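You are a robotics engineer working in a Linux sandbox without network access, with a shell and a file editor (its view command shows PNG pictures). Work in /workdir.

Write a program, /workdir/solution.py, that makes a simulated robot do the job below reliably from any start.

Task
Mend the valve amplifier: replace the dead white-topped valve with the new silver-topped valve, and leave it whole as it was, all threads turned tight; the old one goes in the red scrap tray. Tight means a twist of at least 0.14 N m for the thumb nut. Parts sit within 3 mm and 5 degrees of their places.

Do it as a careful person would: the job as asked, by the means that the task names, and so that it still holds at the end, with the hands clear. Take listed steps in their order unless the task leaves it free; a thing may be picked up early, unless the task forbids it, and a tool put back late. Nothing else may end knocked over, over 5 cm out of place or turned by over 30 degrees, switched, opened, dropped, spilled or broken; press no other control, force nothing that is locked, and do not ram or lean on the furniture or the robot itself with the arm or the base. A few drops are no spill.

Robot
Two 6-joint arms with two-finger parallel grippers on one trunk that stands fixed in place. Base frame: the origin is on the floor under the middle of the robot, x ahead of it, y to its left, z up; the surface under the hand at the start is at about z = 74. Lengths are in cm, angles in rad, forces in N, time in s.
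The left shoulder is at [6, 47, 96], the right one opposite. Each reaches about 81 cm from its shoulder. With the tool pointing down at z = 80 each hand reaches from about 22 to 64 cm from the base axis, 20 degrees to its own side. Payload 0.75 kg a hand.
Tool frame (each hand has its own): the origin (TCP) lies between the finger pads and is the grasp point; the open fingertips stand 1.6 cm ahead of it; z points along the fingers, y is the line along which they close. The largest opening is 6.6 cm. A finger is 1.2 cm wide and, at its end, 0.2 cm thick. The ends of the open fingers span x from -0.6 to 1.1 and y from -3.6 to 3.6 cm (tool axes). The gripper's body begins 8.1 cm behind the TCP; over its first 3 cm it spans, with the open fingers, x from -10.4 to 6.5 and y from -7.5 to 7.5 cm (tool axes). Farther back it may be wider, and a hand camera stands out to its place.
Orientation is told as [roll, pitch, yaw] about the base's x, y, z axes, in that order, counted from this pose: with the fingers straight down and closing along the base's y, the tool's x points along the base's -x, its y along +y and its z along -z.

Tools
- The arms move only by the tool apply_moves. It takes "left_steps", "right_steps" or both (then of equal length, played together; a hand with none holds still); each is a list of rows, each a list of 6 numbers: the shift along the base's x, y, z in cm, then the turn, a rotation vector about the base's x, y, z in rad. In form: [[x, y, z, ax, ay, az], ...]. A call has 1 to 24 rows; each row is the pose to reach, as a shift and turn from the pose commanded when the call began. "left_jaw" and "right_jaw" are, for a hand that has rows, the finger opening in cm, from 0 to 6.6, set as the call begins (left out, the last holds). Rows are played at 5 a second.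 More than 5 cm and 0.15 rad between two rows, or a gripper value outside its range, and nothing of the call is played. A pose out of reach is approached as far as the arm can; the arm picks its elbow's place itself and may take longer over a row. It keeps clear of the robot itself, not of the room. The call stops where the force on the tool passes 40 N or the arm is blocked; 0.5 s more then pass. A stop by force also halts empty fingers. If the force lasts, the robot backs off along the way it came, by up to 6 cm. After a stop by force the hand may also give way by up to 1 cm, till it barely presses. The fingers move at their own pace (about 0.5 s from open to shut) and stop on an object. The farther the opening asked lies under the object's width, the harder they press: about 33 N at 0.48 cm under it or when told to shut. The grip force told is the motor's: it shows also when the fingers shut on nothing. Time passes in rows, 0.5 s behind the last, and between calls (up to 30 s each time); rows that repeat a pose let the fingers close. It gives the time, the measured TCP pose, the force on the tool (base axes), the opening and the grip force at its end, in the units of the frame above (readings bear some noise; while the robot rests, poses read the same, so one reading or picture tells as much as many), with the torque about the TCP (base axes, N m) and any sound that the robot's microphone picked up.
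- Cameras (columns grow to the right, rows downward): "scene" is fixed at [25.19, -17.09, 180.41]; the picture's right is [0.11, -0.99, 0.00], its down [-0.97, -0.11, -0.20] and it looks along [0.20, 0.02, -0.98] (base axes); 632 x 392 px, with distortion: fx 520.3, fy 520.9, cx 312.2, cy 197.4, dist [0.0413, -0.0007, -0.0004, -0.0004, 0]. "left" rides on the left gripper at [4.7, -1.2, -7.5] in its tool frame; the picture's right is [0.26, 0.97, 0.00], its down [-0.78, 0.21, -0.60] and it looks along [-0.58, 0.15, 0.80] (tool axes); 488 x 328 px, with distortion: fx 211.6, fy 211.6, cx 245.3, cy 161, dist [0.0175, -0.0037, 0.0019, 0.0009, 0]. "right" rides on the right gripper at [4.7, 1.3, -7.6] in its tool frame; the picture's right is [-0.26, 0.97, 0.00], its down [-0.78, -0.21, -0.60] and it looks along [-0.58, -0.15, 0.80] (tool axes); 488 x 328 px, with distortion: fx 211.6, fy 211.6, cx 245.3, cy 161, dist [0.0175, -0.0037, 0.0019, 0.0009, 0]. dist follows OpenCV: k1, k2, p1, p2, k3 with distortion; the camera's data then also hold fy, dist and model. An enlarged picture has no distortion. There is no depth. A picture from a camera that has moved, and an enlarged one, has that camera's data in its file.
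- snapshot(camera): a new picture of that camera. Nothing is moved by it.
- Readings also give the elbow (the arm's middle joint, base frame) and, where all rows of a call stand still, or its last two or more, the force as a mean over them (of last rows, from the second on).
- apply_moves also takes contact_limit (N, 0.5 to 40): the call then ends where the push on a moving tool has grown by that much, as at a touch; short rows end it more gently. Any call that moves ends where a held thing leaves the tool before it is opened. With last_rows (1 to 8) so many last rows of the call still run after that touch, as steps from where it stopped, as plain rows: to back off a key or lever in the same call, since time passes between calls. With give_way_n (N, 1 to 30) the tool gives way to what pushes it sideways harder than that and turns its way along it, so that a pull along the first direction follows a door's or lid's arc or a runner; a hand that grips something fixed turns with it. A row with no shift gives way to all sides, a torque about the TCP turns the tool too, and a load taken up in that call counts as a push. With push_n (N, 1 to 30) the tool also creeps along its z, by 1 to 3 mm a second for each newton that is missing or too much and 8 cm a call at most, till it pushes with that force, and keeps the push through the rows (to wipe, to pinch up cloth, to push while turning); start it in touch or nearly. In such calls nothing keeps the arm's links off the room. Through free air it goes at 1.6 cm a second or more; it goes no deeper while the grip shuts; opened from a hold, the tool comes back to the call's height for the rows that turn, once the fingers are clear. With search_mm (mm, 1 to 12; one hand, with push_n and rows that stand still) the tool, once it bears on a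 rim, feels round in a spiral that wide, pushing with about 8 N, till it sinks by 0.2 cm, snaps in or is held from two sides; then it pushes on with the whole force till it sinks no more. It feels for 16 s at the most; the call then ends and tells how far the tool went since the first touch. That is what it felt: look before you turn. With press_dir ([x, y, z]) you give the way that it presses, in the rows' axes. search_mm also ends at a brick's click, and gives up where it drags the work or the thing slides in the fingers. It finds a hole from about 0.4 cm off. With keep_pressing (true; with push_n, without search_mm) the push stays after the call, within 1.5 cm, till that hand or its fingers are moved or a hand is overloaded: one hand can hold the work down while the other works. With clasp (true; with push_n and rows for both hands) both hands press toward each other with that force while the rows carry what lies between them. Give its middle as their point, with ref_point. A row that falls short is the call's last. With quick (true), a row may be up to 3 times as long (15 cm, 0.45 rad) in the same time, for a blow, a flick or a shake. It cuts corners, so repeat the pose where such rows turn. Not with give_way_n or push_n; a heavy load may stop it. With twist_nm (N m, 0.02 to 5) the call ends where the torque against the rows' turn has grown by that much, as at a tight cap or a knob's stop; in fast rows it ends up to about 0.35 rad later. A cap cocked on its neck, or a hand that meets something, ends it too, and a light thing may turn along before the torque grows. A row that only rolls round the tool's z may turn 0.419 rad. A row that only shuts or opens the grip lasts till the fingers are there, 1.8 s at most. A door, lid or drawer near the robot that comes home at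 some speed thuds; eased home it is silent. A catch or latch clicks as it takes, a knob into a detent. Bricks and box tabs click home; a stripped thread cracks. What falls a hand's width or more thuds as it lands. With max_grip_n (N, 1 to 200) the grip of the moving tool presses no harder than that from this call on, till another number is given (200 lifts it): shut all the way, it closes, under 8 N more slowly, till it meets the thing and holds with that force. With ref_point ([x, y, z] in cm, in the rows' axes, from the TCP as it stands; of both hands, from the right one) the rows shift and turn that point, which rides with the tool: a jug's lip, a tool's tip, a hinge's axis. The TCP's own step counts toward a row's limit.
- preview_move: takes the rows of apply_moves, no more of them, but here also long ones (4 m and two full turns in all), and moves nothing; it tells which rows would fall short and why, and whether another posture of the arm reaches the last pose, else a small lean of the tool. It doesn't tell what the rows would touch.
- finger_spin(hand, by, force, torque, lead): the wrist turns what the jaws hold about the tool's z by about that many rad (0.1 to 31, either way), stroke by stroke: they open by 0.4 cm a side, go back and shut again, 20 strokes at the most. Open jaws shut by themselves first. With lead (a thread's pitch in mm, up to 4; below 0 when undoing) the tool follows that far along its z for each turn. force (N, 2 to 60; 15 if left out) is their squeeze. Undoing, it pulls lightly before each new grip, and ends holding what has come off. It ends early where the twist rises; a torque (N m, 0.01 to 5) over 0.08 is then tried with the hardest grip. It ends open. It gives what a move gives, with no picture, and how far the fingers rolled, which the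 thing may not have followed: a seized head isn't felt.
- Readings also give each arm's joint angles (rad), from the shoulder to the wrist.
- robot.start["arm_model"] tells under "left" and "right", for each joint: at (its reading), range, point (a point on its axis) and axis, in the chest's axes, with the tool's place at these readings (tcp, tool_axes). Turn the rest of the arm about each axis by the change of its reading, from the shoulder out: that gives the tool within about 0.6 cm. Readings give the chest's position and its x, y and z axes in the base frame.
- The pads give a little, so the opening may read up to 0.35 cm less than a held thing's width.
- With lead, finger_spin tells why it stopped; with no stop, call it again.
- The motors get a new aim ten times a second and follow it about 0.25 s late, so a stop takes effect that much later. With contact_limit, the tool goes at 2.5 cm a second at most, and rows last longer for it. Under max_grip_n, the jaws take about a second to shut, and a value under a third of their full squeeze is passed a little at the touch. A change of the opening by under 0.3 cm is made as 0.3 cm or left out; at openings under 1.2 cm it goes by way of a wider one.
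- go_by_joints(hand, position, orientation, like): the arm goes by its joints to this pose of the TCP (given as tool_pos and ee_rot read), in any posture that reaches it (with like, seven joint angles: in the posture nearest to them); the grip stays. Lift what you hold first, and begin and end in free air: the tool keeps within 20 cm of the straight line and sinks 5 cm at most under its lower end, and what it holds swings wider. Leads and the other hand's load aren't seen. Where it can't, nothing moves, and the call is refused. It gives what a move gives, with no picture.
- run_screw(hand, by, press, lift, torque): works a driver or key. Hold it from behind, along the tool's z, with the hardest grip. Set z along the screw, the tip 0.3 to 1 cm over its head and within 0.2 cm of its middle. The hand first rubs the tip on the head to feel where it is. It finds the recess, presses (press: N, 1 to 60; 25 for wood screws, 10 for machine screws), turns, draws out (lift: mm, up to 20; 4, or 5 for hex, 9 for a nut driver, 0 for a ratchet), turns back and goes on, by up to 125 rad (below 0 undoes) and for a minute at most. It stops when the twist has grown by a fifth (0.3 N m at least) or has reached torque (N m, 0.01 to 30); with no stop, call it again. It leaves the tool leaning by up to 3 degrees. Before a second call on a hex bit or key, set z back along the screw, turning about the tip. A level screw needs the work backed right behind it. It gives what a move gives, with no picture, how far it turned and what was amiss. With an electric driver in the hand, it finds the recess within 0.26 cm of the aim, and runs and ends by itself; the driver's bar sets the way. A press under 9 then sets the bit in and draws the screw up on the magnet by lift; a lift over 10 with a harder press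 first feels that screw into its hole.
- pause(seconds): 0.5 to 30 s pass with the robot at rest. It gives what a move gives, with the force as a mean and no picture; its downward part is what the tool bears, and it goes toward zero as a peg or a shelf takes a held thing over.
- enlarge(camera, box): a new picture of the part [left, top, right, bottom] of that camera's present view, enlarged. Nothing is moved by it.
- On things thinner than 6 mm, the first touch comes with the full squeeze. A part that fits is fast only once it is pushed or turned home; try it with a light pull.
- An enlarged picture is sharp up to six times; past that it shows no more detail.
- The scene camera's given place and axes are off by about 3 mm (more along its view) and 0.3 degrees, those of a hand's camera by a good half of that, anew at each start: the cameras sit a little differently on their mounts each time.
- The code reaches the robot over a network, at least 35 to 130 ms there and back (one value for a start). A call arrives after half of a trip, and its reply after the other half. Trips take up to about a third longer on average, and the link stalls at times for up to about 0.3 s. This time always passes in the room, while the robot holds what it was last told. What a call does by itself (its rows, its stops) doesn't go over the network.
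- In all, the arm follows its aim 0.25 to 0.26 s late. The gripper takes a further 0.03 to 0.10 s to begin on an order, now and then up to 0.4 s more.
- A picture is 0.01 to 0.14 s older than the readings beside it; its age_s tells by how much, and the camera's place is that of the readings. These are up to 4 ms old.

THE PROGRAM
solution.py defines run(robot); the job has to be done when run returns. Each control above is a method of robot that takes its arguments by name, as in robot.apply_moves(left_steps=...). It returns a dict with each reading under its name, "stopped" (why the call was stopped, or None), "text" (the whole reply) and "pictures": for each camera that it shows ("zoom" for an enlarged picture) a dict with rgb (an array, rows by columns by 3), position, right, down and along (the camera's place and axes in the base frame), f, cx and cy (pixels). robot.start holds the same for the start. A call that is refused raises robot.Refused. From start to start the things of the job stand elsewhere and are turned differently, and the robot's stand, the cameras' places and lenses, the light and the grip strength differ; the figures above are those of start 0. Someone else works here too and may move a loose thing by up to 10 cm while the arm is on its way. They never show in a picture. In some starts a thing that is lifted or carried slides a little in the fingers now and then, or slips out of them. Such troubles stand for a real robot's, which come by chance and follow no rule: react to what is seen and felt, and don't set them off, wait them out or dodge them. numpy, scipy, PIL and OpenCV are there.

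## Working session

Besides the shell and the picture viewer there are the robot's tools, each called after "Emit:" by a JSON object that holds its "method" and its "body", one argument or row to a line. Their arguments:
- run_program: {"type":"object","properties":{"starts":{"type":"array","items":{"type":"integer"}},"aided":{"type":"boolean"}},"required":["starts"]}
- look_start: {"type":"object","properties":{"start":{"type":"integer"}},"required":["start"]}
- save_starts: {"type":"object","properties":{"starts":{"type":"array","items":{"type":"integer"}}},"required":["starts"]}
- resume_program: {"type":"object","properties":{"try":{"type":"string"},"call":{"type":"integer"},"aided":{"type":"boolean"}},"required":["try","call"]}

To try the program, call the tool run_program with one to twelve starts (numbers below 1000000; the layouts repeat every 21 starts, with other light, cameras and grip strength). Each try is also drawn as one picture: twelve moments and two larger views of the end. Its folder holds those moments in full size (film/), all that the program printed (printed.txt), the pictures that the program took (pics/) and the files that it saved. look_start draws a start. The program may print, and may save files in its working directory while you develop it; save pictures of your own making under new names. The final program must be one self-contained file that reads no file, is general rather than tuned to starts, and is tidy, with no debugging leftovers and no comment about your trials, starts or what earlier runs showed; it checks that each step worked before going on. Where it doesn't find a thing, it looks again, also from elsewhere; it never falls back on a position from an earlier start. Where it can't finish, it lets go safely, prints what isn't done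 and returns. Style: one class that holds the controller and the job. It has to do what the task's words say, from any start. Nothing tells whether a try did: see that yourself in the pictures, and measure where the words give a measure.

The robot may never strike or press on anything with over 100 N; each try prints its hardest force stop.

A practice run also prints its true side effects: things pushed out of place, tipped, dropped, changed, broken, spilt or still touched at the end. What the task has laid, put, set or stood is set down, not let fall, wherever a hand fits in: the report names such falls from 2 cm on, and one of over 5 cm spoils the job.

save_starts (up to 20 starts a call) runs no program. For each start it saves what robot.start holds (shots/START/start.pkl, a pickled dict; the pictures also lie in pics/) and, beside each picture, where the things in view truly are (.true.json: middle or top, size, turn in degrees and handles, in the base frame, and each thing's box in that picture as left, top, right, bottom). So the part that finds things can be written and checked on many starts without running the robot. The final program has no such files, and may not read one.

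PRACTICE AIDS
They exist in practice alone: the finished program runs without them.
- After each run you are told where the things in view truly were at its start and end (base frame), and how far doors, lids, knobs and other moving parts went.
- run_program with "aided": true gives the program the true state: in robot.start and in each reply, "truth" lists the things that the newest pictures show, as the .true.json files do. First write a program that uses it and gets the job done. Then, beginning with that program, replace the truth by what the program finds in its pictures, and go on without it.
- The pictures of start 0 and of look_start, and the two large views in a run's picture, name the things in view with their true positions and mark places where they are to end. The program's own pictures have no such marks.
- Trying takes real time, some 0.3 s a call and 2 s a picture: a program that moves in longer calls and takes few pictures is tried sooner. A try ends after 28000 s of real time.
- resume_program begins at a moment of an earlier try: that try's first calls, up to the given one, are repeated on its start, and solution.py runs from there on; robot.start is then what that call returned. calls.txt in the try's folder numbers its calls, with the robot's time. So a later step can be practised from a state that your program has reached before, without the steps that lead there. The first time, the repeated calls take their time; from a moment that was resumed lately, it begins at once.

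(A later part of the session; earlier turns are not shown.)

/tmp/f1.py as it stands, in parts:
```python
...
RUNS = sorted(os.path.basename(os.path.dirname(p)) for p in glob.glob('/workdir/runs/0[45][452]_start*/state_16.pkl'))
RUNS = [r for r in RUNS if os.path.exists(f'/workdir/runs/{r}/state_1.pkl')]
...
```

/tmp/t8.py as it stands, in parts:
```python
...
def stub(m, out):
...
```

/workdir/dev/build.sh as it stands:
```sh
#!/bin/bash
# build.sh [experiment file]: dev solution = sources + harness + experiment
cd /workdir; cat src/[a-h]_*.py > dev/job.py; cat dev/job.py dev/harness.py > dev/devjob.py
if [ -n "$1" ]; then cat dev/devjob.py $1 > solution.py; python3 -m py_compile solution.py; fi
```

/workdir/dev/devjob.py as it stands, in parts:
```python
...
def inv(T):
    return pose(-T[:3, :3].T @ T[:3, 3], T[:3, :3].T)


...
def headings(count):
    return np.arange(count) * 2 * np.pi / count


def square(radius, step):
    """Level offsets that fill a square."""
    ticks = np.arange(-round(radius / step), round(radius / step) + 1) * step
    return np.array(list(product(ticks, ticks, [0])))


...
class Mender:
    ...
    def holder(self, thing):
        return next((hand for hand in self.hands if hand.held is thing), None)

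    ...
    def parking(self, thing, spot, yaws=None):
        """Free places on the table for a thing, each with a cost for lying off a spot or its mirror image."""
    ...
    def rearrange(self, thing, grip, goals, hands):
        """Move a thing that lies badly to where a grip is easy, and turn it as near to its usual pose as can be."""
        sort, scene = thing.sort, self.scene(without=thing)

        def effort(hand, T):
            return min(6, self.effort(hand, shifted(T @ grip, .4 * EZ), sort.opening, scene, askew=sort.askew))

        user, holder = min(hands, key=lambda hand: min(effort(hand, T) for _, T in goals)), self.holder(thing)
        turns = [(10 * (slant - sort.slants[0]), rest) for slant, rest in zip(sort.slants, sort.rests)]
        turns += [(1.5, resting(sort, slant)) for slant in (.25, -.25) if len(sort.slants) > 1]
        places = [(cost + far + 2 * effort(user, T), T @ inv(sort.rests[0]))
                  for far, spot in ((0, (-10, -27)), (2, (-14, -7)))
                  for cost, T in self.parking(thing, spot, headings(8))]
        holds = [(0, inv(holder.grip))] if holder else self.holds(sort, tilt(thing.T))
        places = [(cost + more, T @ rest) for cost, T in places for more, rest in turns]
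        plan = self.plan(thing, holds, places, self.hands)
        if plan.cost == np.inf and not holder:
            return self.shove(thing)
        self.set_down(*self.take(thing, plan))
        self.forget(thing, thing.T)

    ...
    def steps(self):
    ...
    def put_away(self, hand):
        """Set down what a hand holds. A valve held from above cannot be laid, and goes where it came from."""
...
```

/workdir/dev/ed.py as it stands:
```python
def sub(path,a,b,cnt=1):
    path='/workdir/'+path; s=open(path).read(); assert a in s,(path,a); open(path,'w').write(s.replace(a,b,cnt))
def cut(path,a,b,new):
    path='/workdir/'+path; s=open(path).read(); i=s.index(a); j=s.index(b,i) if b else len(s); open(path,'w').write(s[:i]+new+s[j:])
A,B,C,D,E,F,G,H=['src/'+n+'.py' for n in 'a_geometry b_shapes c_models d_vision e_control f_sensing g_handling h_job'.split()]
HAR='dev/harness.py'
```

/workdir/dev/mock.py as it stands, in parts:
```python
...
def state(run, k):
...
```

Emit:
{"method": "resume_program", "body": {
  "try": "062_start177",
  "call": 531
}}

```text
start 177: the program ran to its end; ended at 908 s after 135 calls; force stops 0; side effects: none; picture: runs/066_start177/film.png
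truly, at the start (base frame, cm): valve cage middle [45.7, -10.0, 82.6], turned -90.0 degrees; silver-topped valve middle [45.7, -7.6, 81.1], turned -90.0 degrees; silver-topped valve middle [51.1, -30.2, 75.5], turned -53.0 degrees; thumb nut middle [45.7, -2.2, 88.2], turned -90.0 degrees; thumb nut middle [45.7, -17.8, 88.2], turned -90.0 degrees; dead white-topped valve middle [45.7, -12.4, 81.1], turned -90.0 degrees; amp scrap top [46.0, 13.2, 74.4], turned -90.0 degrees; amplifier chassis middle [47.9, -10.0, 81.3], turned -90.0 degrees; red scrap tray middle [46.0, 13.2, 75.4], turned -90.0 degrees; amplifier leaflet middle [73.0, -19.1, 87.3], turned -90.0 degrees
truly, at the end (base frame, cm): valve cage middle [45.6, -10.1, 82.6], turned 90.0 degrees; silver-topped valve middle [45.7, -7.6, 81.1], turned -90.0 degrees; silver-topped valve middle [45.7, -12.4, 81.1], turned -2.0 degrees; thumb nut middle [34.3, -25.6, 74.7], turned -149.0 degrees; thumb nut middle [34.3, -31.1, 74.7], turned -179.0 degrees; dead white-topped valve middle [45.7, 13.3, 75.9], turned -178.0 degrees; amp scrap top [46.0, 13.2, 74.4], turned -90.0 degrees; amplifier chassis middle [47.9, -10.0, 81.3], turned -90.0 degrees; red scrap tray middle [46.0, 13.2, 75.4], turned -90.0 degrees; amplifier leaflet middle [73.0, -19.1, 87.3], turned -90.0 degrees; pickup cover middle [51.5, 46.5, 74.9], turned -90.0 degrees; cream coil middle [47.5, 59.0, 74.6], turned -86.0 degrees; black coil middle [54.0, 59.0, 74.6], turned -93.0 degrees
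Trouble: the right hand does not get to its place.
Trouble: the right hand does not get to its place.
Trouble: the right hand does not get to its place.
```

```bash
cd /workdir; grep -n "parking(" src/*.py; cat /tmp/f1.py; cat /tmp/f2.py
```

```text
src/e_control.py:295:    def parking(self, thing, spot, yaws=None):
src/g_handling.py:143:                  for cost, T in self.parking(thing, spot, headings(8))]
src/h_job.py:32:            self.set_down(*self.fetch(thing, self.grips(thing.sort), self.parking(thing, spot)))
"""Mover fuzz: displace the thing of a step, and see whether the planner gets it to its seat."""
import sys, time, glob, os; sys.path.insert(0, '/workdir/dev'); sys.path.insert(0, '/tmp')
os.environ['OMP_NUM_THREADS'] = os.environ['OPENBLAS_NUM_THREADS'] = '1'
from mock import *
from t8 import stub, Stop
RUNS = sorted(os.path.basename(os.path.dirname(p)) for p in glob.glob('/workdir/runs/0[45][452]_start*/state_16.pkl'))
RUNS = [r for r in RUNS if os.path.exists(f'/workdir/runs/{r}/state_1.pkl')]
STEP = {1: 'new valve', 11: 'retainer', 12: 'left cap', 13: 'right cap', 14: 'cage', 15: 'right nut', 16: 'left nut'}
def setup(k, seed, gap=.3, tight=False):
    rng = np.random.default_rng(seed * 100 + k); run = RUNS[rng.integers(len(RUNS))]
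    m = state(run, k); th = m.things[STEP[k]]
    for h in m.hands: h.balked = []
    if th.T is None: return None
    scene = m.scene(without=th); mid = moved(th.T, th.sort.middle) * [1, 1, 0]
    for _ in range(400):
        a, d = rng.uniform(0, 7), rng.uniform(3, 10)
        T = pose(mid + d * np.array([np.cos(a), np.sin(a), 0])) @ turned(rng.uniform(-1.6, 1.6)) @ pose(-mid) @ th.T
        pts = moved(T, th.sort.points[:, :3]); room = (distance(scene, pts) - th.sort.points[:, 3]).min(); x = moved(m.bench(), pts)[:, 0]
        if room > gap and x.max() < 64 and x.min() > 19 and (not tight or room < 2.5): break
    else: return None
    th.T = T; m.info = f'{k} {seed} {run[4:]} {th.name} at {moved(T, th.sort.middle)[:2].round(1)} x {x.mean():.0f} yaw {np.degrees(np.arctan2(T[1,1],T[0,1])):.0f} room {room:.1f}'
    return m
def trial(a):
    m = setup(*a)
    if m is None: return None
    out = []; stub(m, out); t = time.time(); label, step, *args = m.steps()[a[0]]
    try: step(*args)
    except Stop: out.append('OK')
    except Trouble as e: out.append(f'FAIL {e}')
    return f'{m.info} {time.time()-t:.0f}s ' + '; '.join(out)
if __name__ == '__main__':
    from multiprocessing import Pool
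    n, tight = int(sys.argv[1]), bool(int(sys.argv[2]))
    with Pool(2) as p:
        for k in map(int, sys.argv[3:]):
            rs = [r for r in p.map(trial, [(k, s, .3, tight) for s in range(n)], 1) if r]
            print('STEP', k, 'ok', sum('OK' in r for r in rs), 'of', len(rs), 'shoved', sum('travel' in r for r in rs), 'relaid', sum(' by ' in r for r in rs), flush=True)
            for r in rs:
                if 'OK' not in r: print('   ', r[:200], flush=True)
import sys; sys.path.insert(0,'/tmp')
from f1 import *
import t1
print(t1.trial(14, (50.8,-20.4,0))); print(t1.trial(14, (50.8,-20.4,180))); print(t1.trial(14, (46,-20.4,0))); print(t1.trial(13, (53,-30.3,0)));print(t1.trial(15, (56,-30,0)))
for a in (1,10),(1,28),(13,57),(13,75),(16,7),(16,24),(16,30): print(trial((*a,.3,True)), flush=True)
```

```bash
cd /workdir; python3 - <<'EOF'
import sys; sys.path.insert(0, 'dev')
from ed import *
sub(E, '''    def parking(self, thing, spot, yaws=None):
        """Free places on the table for a thing, each with a cost for lying off a spot or its mirror image."""
        sort, scene, places = thing.sort, self.scene(without=thing), []
        yaws = headings(1 if sort.folds else 8) if yaws is None else yaws
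        for step, side, yaw in product(square(8, 4), (1, -1), yaws):
''', '''    def parking(self, thing, spot):
        """Free places on the table for a thing, each with a cost for lying off a spot or its mirror image.

        A long part stays the way round that it is on the amplifier.
        """
        sort, scene, places = thing.sort, self.scene(without=thing), []
        for step, side, yaw in product(square(8, 4), (1, -1), headings(1 if sort.folds else 8)):
''')
sub(G, '''                  for far, spot in ((0, (-10, -27)), (2, (-14, -7)))
                  for cost, T in self.parking(thing, spot, headings(8))]
''', '''                  for far, spot in ((0, (-10, -27)), (2, (-14, -7))) for cost, T in self.parking(thing, spot)]
''')
EOF
awk 'length>120' src/*.py; dev/build.sh; cd /tmp; time timeout 550 python3 f1.py 60 0 11 14
```

```text
STEP 11 ok 60 of 60 shoved 0 relaid 0
STEP 14 ok 60 of 60 shoved 0 relaid 0
real	0m6.154s
user	0m8.868s
sys	0m2.694s
```

```bash
cd /tmp; time timeout 560 python3 f1.py 60 1 11 14 1 12; cat > /tmp/pa.py <<'EOF'
"""put_away for whatever is held in each step."""
from f1 import *
for k, name in (1, 'new valve'), (10, 'new valve'), (11, 'retainer'), (12, 'left cap'), (14, 'cage'), (15, 'right nut'), (16, 'left nut'):
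    m = state(RUNS[3], k); out = []; stub(m, out); th = m.things[name]
    real = m.take
    def take(thing, p):
        hand, goal = real(thing, p)
        if not hand.held: hand.held, hand.grip, hand.taken, thing.T = thing, inv(p.grip), inv(p.grip), None
        return hand, goal
    m.take = take; label, step, *a = m.steps()[k]
    try: step(*a)
    except Stop: pass
    out.append('|'); t = time.time()
    try: m.put_away(m.holder(th))
    except Stop: out.append('engage')
    except Trouble as e: out.append(f'FAIL {e}')
    print(k, name, f'{time.time()-t:.0f}s', '; '.join(out), flush=True)
EOF
```

```text
STEP 11 ok 60 of 60 shoved 0 relaid 0
STEP 14 ok 60 of 60 shoved 1 relaid 0
STEP 1 ok 60 of 60 shoved 3 relaid 41
STEP 12 ok 60 of 60 shoved 0 relaid 2
real	1m16.800s
user	2m11.732s
sys	0m14.019s
```

```bash
cd /tmp; timeout 500 python3 pa.py
```

```text
1 new valve 3s 0.5; |; 0.1; new valve by right to [-11. -26.] slant 1.6
10 new valve 0s 0.1; |; 0.1; engage
11 retainer 0s 1.5; |; 3.8; retainer by right to [-10. -35.] slant 0.0
12 left cap 2s 0.9; |; 0.3; left cap by right to [-10. -27.] slant 0.0
14 cage 0s 0.2; |; 2.9; cage by right to [-10. -35.] slant 0.0
15 right nut 3s 0.5; |; 0.1; right nut by right to [-10. -27.] slant 0.0
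16 left nut 3s 3.3; |; 0.1; left nut by right to [-10. -27.] slant 0.0
```

```bash
cd /workdir; cat src/[a-h]_*.py > solution.py; python3 -m py_compile solution.py; awk 'length>120' solution.py; python3 -m pyflakes solution.py 2>&1 | head; rm -rf /tmp/src_067; cp -r src /tmp/src_067
```

```text
python3.13: No module named pyflakes
```

Emit:
{"method": "run_program", "body": {
  "starts": [186,187,188,189,190,191,192,193,194,195,196,197]
}}

```text
start 186: the program ran to its end; ended at 1128 s after 829 calls; force stops 0; side effects: none; picture: runs/067_start186/film.png
truly, at the start (base frame, cm): valve cage middle [45.7, -15.0, 82.6], turned -90.0 degrees; silver-topped valve middle [30.9, -18.3, 75.5], turned 175.0 degrees; thumb nut middle [45.7, -7.2, 88.2], turned -90.0 degrees; thumb nut middle [45.7, -22.8, 88.2], turned -90.0 degrees; dead white-topped valve middle [45.7, -17.4, 81.1], turned -90.0 degrees; amp scrap top [46.0, 8.2, 74.4], turned -90.0 degrees; red scrap tray middle [46.0, 8.2, 75.4], turned -90.0 degrees; amplifier chassis middle [47.9, -15.0, 81.3], turned -90.0 degrees
truly, at the end (base frame, cm): valve cage middle [45.4, -15.1, 82.6], turned -90.0 degrees; silver-topped valve middle [45.5, -12.7, 81.1], turned -90.0 degrees; silver-topped valve middle [45.5, -17.5, 81.1], turned 45.0 degrees; thumb nut middle [45.5, -7.3, 88.2], turned -46.0 degrees; thumb nut middle [45.6, -22.9, 88.2], turned -6.0 degrees; dead white-topped valve middle [45.8, 8.2, 75.9], turned -179.0 degrees; amp scrap top [46.0, 8.2, 74.4], turned -90.0 degrees; cream coil middle [47.5, 54.0, 74.6], turned -86.0 degrees; amplifier chassis middle [47.8, -15.1, 81.3], turned -90.0 degrees
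Trouble: the left nut is not where it was.
The amplifier is mended.

start 187: the program ran to its end; ended at 1185 s after 911 calls; force stops 0; side effects: none; picture: runs/067_start187/film.png
truly, at the start (base frame, cm): valve cage middle [50.7, -15.0, 82.6], turned -90.0 degrees; silver-topped valve middle [50.7, -12.6, 81.1], turned -90.0 degrees; silver-topped valve middle [35.5, -33.9, 75.5], turned 104.0 degrees; thumb nut middle [50.7, -7.2, 88.2], turned -90.0 degrees; thumb nut middle [50.7, -22.8, 88.2], turned -90.0 degrees; dead white-topped valve middle [50.7, -17.4, 81.1], turned -90.0 degrees; amp scrap top [51.0, 8.2, 74.4], turned -90.0 degrees; red scrap tray middle [51.0, 8.2, 75.4], turned -90.0 degrees; amplifier chassis middle [53.0, -15.0, 81.3], turned -90.0 degrees
truly, at the end (base frame, cm): valve cage middle [50.5, -15.1, 82.6], turned -90.0 degrees; silver-topped valve middle [50.6, -17.4, 81.1], turned 2.0 degrees; thumb nut middle [50.6, -7.2, 88.2], turned 66.0 degrees; thumb nut middle [50.6, -22.8, 88.2], turned -7.0 degrees; dead white-topped valve middle [51.0, 7.5, 75.9], turned -177.0 degrees; amp scrap top [51.0, 8.2, 74.4], turned -90.0 degrees; pickup cover middle [56.5, 41.5, 74.9], turned -90.0 degrees; cream coil middle [52.5, 54.0, 74.6], turned -86.0 degrees
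Trouble: the right arm was stopped (stopped in row 22 (right hand): the held thing left the tool; the commanded pose is now the measured one).
The amplifier is mended.

start 188: the program ran to its end; ended at 1144 s after 869 calls; force stops 0; side effects: none; picture: runs/067_start188/film.png
truly, at the start (base frame, cm): valve cage middle [45.7, -5.0, 82.6], turned -90.0 degrees; silver-topped valve middle [45.7, -2.6, 81.1], turned -90.0 degrees; silver-topped valve middle [35.2, 2.1, 75.5], turned -29.0 degrees; thumb nut middle [45.7, 2.8, 88.2], turned -90.0 degrees; thumb nut middle [45.7, -12.8, 88.2], turned -90.0 degrees; dead white-topped valve middle [45.7, -7.4, 81.1], turned -90.0 degrees; amp scrap top [46.0, 18.2, 74.4], turned -90.0 degrees; red scrap tray middle [46.0, 18.2, 75.4], turned -90.0 degrees; amplifier chassis middle [48.0, -5.0, 81.3], turned -90.0 degrees; amplifier leaflet middle [70.5, -11.6, 87.3], turned -95.0 degrees
truly, at the end (base frame, cm): valve cage middle [45.7, -4.9, 82.6], turned -90.0 degrees; silver-topped valve middle [45.7, -2.6, 81.1], turned -90.0 degrees; silver-topped valve middle [45.7, -7.4, 81.1], turned -179.0 degrees; thumb nut middle [45.7, 2.8, 88.2], turned 111.0 degrees; thumb nut middle [45.7, -12.8, 88.2], turned -50.0 degrees; dead white-topped valve middle [45.5, 18.4, 75.9], turned -179.0 degrees; amp scrap top [46.0, 18.2, 74.4], turned -90.0 degrees; pickup cover middle [51.5, 51.5, 74.9], turned -90.0 degrees; red scrap tray middle [46.0, 18.2, 75.4], turned -90.0 degrees; cream coil middle [47.5, 64.0, 74.6], turned -86.0 degrees
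Trouble: the right hand does not get to its place.
Trouble: the cage is not where it was.
The amplifier is mended.

start 189: the program ran to its end; ended at 1030 s after 780 calls; force stops 0; side effects: none; picture: runs/067_start189/film.png
truly, at the start (base frame, cm): valve cage middle [45.7, -15.0, 82.6], turned -90.0 degrees; silver-topped valve middle [45.7, -12.6, 81.1], turned -90.0 degrees; silver-topped valve middle [46.0, -29.9, 75.5], turned 88.0 degrees; thumb nut middle [45.7, -7.2, 88.2], turned -90.0 degrees; thumb nut middle [45.7, -22.8, 88.2], turned -90.0 degrees; dead white-topped valve middle [45.7, -17.4, 81.1], turned -90.0 degrees; amp scrap top [46.0, 8.2, 74.4], turned -90.0 degrees; amplifier chassis middle [47.9, -15.0, 81.3], turned -90.0 degrees; red scrap tray middle [46.0, 8.2, 75.4], turned -90.0 degrees
truly, at the end (base frame, cm): valve cage middle [45.5, -15.1, 82.6], turned -89.0 degrees; silver-topped valve middle [45.6, -17.5, 81.1], turned -136.0 degrees; thumb nut middle [45.5, -7.3, 88.2], turned -5.0 degrees; thumb nut middle [45.6, -22.9, 88.2], turned -55.0 degrees; dead white-topped valve middle [45.8, 7.9, 75.9], turned -179.0 degrees; amp scrap top [46.0, 8.2, 74.4], turned -90.0 degrees; pickup cover middle [51.5, 41.5, 74.9], turned -90.0 degrees; cream coil middle [47.5, 54.0, 74.6], turned -86.0 degrees; black coil middle [54.0, 54.0, 74.6], turned -93.0 degrees; amplifier chassis middle [47.8, -15.1, 81.3], turned -89.0 degrees
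The amplifier is mended.

start 190: the program ran to its end; ended at 1113 s after 800 calls; force stops 0; side effects: none; picture: runs/067_start190/film.png
truly, at the start (base frame, cm): valve cage middle [45.7, -10.0, 82.6], turned -90.0 degrees; silver-topped valve middle [45.7, -7.6, 81.1], turned -90.0 degrees; silver-topped valve middle [33.6, -22.6, 75.5], turned -119.0 degrees; thumb nut middle [45.7, -2.2, 88.2], turned -90.0 degrees; thumb nut middle [45.7, -17.8, 88.2], turned -90.0 degrees; dead white-topped valve middle [45.7, -12.4, 81.1], turned -90.0 degrees; amp scrap top [46.0, 13.2, 74.4], turned -90.0 degrees; amplifier chassis middle [48.0, -10.0, 81.3], turned -90.0 degrees; red scrap tray middle [46.0, 13.2, 75.4], turned -90.0 degrees
truly, at the end (base frame, cm): valve cage middle [45.5, -10.0, 82.6], turned -89.0 degrees; silver-topped valve middle [45.6, -12.4, 81.1], turned -1.0 degrees; thumb nut middle [45.5, -2.2, 88.2], turned 25.0 degrees; thumb nut middle [45.6, -17.8, 88.2], turned -2.0 degrees; dead white-topped valve middle [45.8, 14.8, 75.9], turned -179.0 degrees; amp scrap top [46.0, 13.2, 74.4], turned -90.0 degrees; pickup cover middle [51.5, 46.5, 74.9], turned -90.0 degrees; red scrap tray middle [46.0, 13.2, 75.4], turned -90.0 degrees; black coil middle [54.0, 59.0, 74.6], turned -93.0 degrees
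The amplifier is mended.

start 191: the program ran to its end; ended at 1164 s after 909 calls; force stops 0; side effects: none; picture: runs/067_start191/film.png
truly, at the start (base frame, cm): valve cage middle [45.7, -5.0, 82.6], turned -90.0 degrees; silver-topped valve middle [45.7, -2.6, 81.1], turned -90.0 degrees; silver-topped valve middle [35.0, -31.4, 75.5], turned 102.0 degrees; thumb nut middle [45.7, 2.8, 88.2], turned -90.0 degrees; thumb nut middle [45.7, -12.8, 88.2], turned -90.0 degrees; dead white-topped valve middle [45.7, -7.4, 81.1], turned -90.0 degrees; amp scrap top [46.0, 18.2, 74.4], turned -90.0 degrees; amplifier chassis middle [48.0, -5.0, 81.3], turned -90.0 degrees; red scrap tray middle [46.0, 18.2, 75.4], turned -90.0 degrees
truly, at the end (base frame, cm): valve cage middle [45.6, -4.9, 82.6], turned -90.0 degrees; silver-topped valve middle [45.7, -2.6, 81.1], turned -90.0 degrees; silver-topped valve middle [45.7, -7.4, 81.1], turned 0.0 degrees; thumb nut middle [45.7, 2.8, 88.2], turned -135.0 degrees; thumb nut middle [45.7, -12.8, 88.2], turned -52.0 degrees; dead white-topped valve middle [45.4, 18.0, 75.9], turned -178.0 degrees; amp scrap top [46.0, 18.2, 74.4], turned -90.0 degrees; red scrap tray middle [46.0, 18.2, 75.4], turned -90.0 degrees; cream coil middle [47.5, 64.0, 74.6], turned -86.0 degrees
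The amplifier is mended.

start 192: the program ran to its end; ended at 1088 s after 836 calls; force stops 0; side effects: none; picture: runs/067_start192/film.png
truly, at the start (base frame, cm): valve cage middle [45.7, -5.0, 82.6], turned -90.0 degrees; silver-topped valve middle [45.7, -2.6, 81.1], turned -90.0 degrees; silver-topped valve middle [37.1, -30.9, 75.5], turned -127.0 degrees; thumb nut middle [45.7, 2.8, 88.2], turned -90.0 degrees; thumb nut middle [45.7, -12.8, 88.2], turned -90.0 degrees; dead white-topped valve middle [45.7, -7.4, 81.1], turned -90.0 degrees; amp scrap top [46.0, 18.2, 74.4], turned -90.0 degrees; amplifier chassis middle [48.0, -5.0, 81.3], turned -90.0 degrees; red scrap tray middle [46.0, 18.2, 75.4], turned -90.0 degrees
truly, at the end (base frame, cm): valve cage middle [45.6, -5.0, 82.6], turned -90.0 degrees; silver-topped valve middle [45.7, -2.6, 81.1], turned -90.0 degrees; thumb nut middle [45.7, 2.8, 88.2], turned 109.0 degrees; thumb nut middle [45.7, -12.8, 88.2], turned -45.0 degrees; dead white-topped valve middle [43.9, 18.2, 75.9], turned -179.0 degrees; amp scrap top [46.0, 18.2, 74.4], turned -90.0 degrees; pickup cover middle [51.5, 51.5, 74.9], turned -90.0 degrees; red scrap tray middle [46.0, 18.2, 75.4], turned -90.0 degrees; cream coil middle [47.5, 64.0, 74.6], turned -86.0 degrees
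The amplifier is mended.

start 193: the program ran to its end; ended at 1126 s after 820 calls; force stops 0; side effects: none; picture: runs/067_start193/film.png
truly, at the start (base frame, cm): valve cage middle [45.7, -5.0, 82.6], turned -90.0 degrees; silver-topped valve middle [45.7, -2.6, 81.1], turned -90.0 degrees; silver-topped valve middle [54.2, -25.2, 75.5], turned 33.0 degrees; thumb nut middle [45.7, 2.8, 88.2], turned -90.0 degrees; thumb nut middle [45.7, -12.8, 88.2], turned -90.0 degrees; dead white-topped valve middle [45.7, -7.4, 81.1], turned -90.0 degrees; amp scrap top [46.0, 18.2, 74.4], turned -90.0 degrees; red scrap tray middle [46.0, 18.2, 75.4], turned -90.0 degrees; amplifier chassis middle [48.0, -5.0, 81.3], turned -90.0 degrees
truly, at the end (base frame, cm): valve cage middle [45.6, -5.1, 82.6], turned -90.0 degrees; silver-topped valve middle [45.7, -2.6, 81.1], turned -90.0 degrees; silver-topped valve middle [45.7, -7.4, 81.1], turned -47.0 degrees; thumb nut middle [45.7, 2.8, 88.2], turned 108.0 degrees; thumb nut middle [45.7, -12.8, 88.2], turned -52.0 degrees; dead white-topped valve middle [45.9, 18.2, 75.9], turned -179.0 degrees; amp scrap top [46.7, 18.1, 74.4], turned -91.0 degrees; pickup cover middle [51.5, 51.5, 74.9], turned -90.0 degrees; red scrap tray middle [46.7, 18.1, 75.4], turned -91.0 degrees; cream coil middle [47.5, 64.0, 74.6], turned -86.0 degrees
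Trouble: the retainer is not where it was.
The amplifier is mended.

start 194: the program ran to its end; ended at 1115 s after 843 calls; force stops 1, the hardest at 44 N; side effects: none; picture: runs/067_start194/film.png
truly, at the start (base frame, cm): valve cage middle [45.7, -5.0, 82.6], turned -90.0 degrees; silver-topped valve middle [45.7, -2.6, 81.1], turned -90.0 degrees; silver-topped valve middle [58.5, -30.5, 75.5], turned 99.0 degrees; thumb nut middle [45.7, 2.8, 88.2], turned -90.0 degrees; thumb nut middle [45.7, -12.8, 88.2], turned -90.0 degrees; dead white-topped valve middle [45.7, -7.4, 81.1], turned -90.0 degrees; amp scrap top [46.0, 18.2, 74.4], turned -90.0 degrees; red scrap tray middle [46.0, 18.2, 75.4], turned -90.0 degrees; amplifier chassis middle [47.9, -5.0, 81.3], turned -90.0 degrees
truly, at the end (base frame, cm): valve cage middle [45.7, -5.0, 82.6], turned -90.0 degrees; silver-topped valve middle [45.7, -2.6, 81.1], turned -90.0 degrees; thumb nut middle [45.7, 2.8, 88.2], turned 109.0 degrees; thumb nut middle [45.7, -12.8, 88.2], turned -48.0 degrees; dead white-topped valve middle [44.4, 20.2, 75.9], turned 180.0 degrees; amp scrap top [46.0, 18.4, 74.4], turned -90.0 degrees; pickup cover middle [51.5, 51.5, 74.9], turned -90.0 degrees; red scrap tray middle [46.0, 18.4, 75.4], turned -90.0 degrees; cream coil middle [47.5, 64.0, 74.6], turned -86.0 degrees
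Trouble: the left arm was stopped (stopped in row 11 (left hand): the force on the tool passed its limit at 44 N (the readings are from after the stop); the commanded pose is now the measured one).
The amplifier is mended.

start 195: the program ran to its end; ended at 1166 s after 888 calls; force stops 0; side effects: none; picture: runs/067_start195/film.png
truly, at the start (base frame, cm): valve cage middle [45.7, -5.0, 82.6], turned -90.0 degrees; silver-topped valve middle [45.7, -2.6, 81.1], turned -90.0 degrees; silver-topped valve middle [61.4, -30.6, 75.5], turned 145.0 degrees; thumb nut middle [45.7, 2.8, 88.2], turned -90.0 degrees; thumb nut middle [45.7, -12.8, 88.2], turned -90.0 degrees; dead white-topped valve middle [45.7, -7.4, 81.1], turned -90.0 degrees; amp scrap top [46.0, 18.2, 74.4], turned -90.0 degrees; red scrap tray middle [46.0, 18.2, 75.4], turned -90.0 degrees; amplifier chassis middle [47.9, -5.0, 81.3], turned -90.0 degrees
truly, at the end (base frame, cm): valve cage middle [45.6, -5.0, 82.6], turned -90.0 degrees; thumb nut middle [45.7, 2.8, 88.2], turned 160.0 degrees; thumb nut middle [45.7, -12.8, 88.2], turned -6.0 degrees; dead white-topped valve middle [46.0, 18.8, 75.9], turned -178.0 degrees; amp scrap top [46.0, 18.2, 74.4], turned -90.0 degrees; pickup cover middle [51.5, 51.5, 74.9], turned -90.0 degrees; red scrap tray middle [46.0, 18.2, 75.4], turned -90.0 degrees; cream coil middle [47.5, 64.0, 74.6], turned -86.0 degrees
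The amplifier is mended.

start 196: the program ran to its end; ended at 1146 s after 820 calls; force stops 0; side effects: none; picture: runs/067_start196/film.png
truly, at the start (base frame, cm): valve cage middle [45.7, -10.0, 82.6], turned -90.0 degrees; silver-topped valve middle [45.7, -7.6, 81.1], turned -90.0 degrees; silver-topped valve middle [54.4, -34.1, 75.5], turned -67.0 degrees; thumb nut middle [45.7, -2.2, 88.2], turned -90.0 degrees; thumb nut middle [45.7, -17.8, 88.2], turned -90.0 degrees; dead white-topped valve middle [45.7, -12.4, 81.1], turned -90.0 degrees; amp scrap top [46.0, 13.2, 74.4], turned -90.0 degrees; red scrap tray middle [46.0, 13.2, 75.4], turned -90.0 degrees; amplifier chassis middle [47.9, -10.0, 81.3], turned -90.0 degrees
truly, at the end (base frame, cm): valve cage middle [45.0, -10.1, 82.6], turned -87.0 degrees; silver-topped valve middle [45.0, -7.7, 81.1], turned -87.0 degrees; thumb nut middle [44.7, -2.3, 88.2], turned -149.0 degrees; thumb nut middle [45.5, -17.9, 88.2], turned -8.0 degrees; dead white-topped valve middle [45.9, 13.5, 75.9], turned 180.0 degrees; amp scrap top [46.0, 13.2, 74.4], turned -90.0 degrees; pickup cover middle [51.5, 46.5, 74.9], turned -90.0 degrees; cream coil middle [47.5, 59.0, 74.6], turned -86.0 degrees; red scrap tray middle [46.0, 13.2, 75.4], turned -90.0 degrees; black coil middle [54.0, 59.0, 74.6], turned -93.0 degrees
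Trouble: the new valve is not where it was.
Trouble: the right arm was stopped (stopped in row 8 (right hand): the held thing left the tool; the commanded pose is now the measured one).
The amplifier is mended.

start 197: the program ran to its end; ended at 1104 s after 820 calls; force stops 0; side effects: none; picture: runs/067_start197/film.png
truly, at the start (base frame, cm): valve cage middle [45.7, -10.0, 82.6], turned -90.0 degrees; silver-topped valve middle [45.7, -7.6, 81.1], turned -90.0 degrees; silver-topped valve middle [57.9, -35.2, 75.5], turned 28.0 degrees; thumb nut middle [45.7, -2.2, 88.2], turned -90.0 degrees; thumb nut middle [45.7, -17.8, 88.2], turned -90.0 degrees; dead white-topped valve middle [45.7, -12.4, 81.1], turned -90.0 degrees; amp scrap top [46.0, 13.2, 74.4], turned -90.0 degrees; red scrap tray middle [46.0, 13.2, 75.4], turned -90.0 degrees; amplifier chassis middle [47.9, -10.0, 81.3], turned -90.0 degrees
truly, at the end (base frame, cm): valve cage middle [45.5, -10.1, 82.6], turned -89.0 degrees; silver-topped valve middle [45.5, -7.7, 81.1], turned -89.0 degrees; thumb nut middle [45.4, -2.3, 88.2], turned 73.0 degrees; thumb nut middle [45.6, -17.9, 88.2], turned -47.0 degrees; dead white-topped valve middle [45.8, 13.1, 75.9], turned -175.0 degrees; amp scrap top [46.3, 13.1, 74.4], turned -90.0 degrees; pickup cover middle [51.5, 46.5, 74.9], turned -90.0 degrees; cream coil middle [47.5, 59.0, 74.6], turned -86.0 degrees; red scrap tray middle [46.3, 13.1, 75.4], turned -90.0 degrees; black coil middle [54.0, 59.0, 74.6], turned -93.0 degrees
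Trouble: the right arm was stopped (stopped in row 15 (right hand): the held thing left the tool; the commanded pose is now the measured one).
The amplifier is mended.
```

```bash
cd /workdir; python3 - <<'EOF'
import cv2, numpy as np, glob, json
ims = []
for s in range(186, 198):
    im = cv2.imread(f'runs/067_start{s}/film.png'); t = cv2.resize(im[600:, :640], (480, 300)); cv2.putText(t, str(s), (5, 22), 0, .8, (0, 255, 0), 2); ims.append(t)
cv2.imwrite('/tmp/m.png', np.vstack([np.hstack(ims[i:i+4]) for i in range(0, 12, 4)]))
EOF
grep -n go_by runs/067_start194/calls.txt | tr '\n' ';'; ls runs/067_start194/pics/*zoom.png | sed 's/.*pics.//; s/_zoom.png//' | tr '\n' ' ' | cut -c1-900
```

```text
1:1 0.8 s go_by_joints;4:4 5.0 s go_by_joints;793:793 1053.2 s go_by_joints;795:795 1055.0 s go_by_joints;003 007 010 011 012 013 014 015 018 019 022 023 027 028 039 049 050 051 052 055 056 072 073 077 078 091 096 101 102 106 107 167 171 179 180 186 187 255 258 267 268 271 272 289 296 297 299 300 312 320 321 325 326 336 345 346 348 349 367 376 377 379 381 382 393 395 396 412 414 416 425 426 429 430 442 443 447 448 465 469 474 475 477 478 491 492 496 497 512 516 520 521 523 524 537 538 542 543 555 558 559 566 571 575 576 579 580 591 592 596 597 611 615 619 620 622 623 634 635 640 641 653 657 661 662 664 665 677 678 682 683 690 785 786 797 798 802 803 811 858 859 
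```

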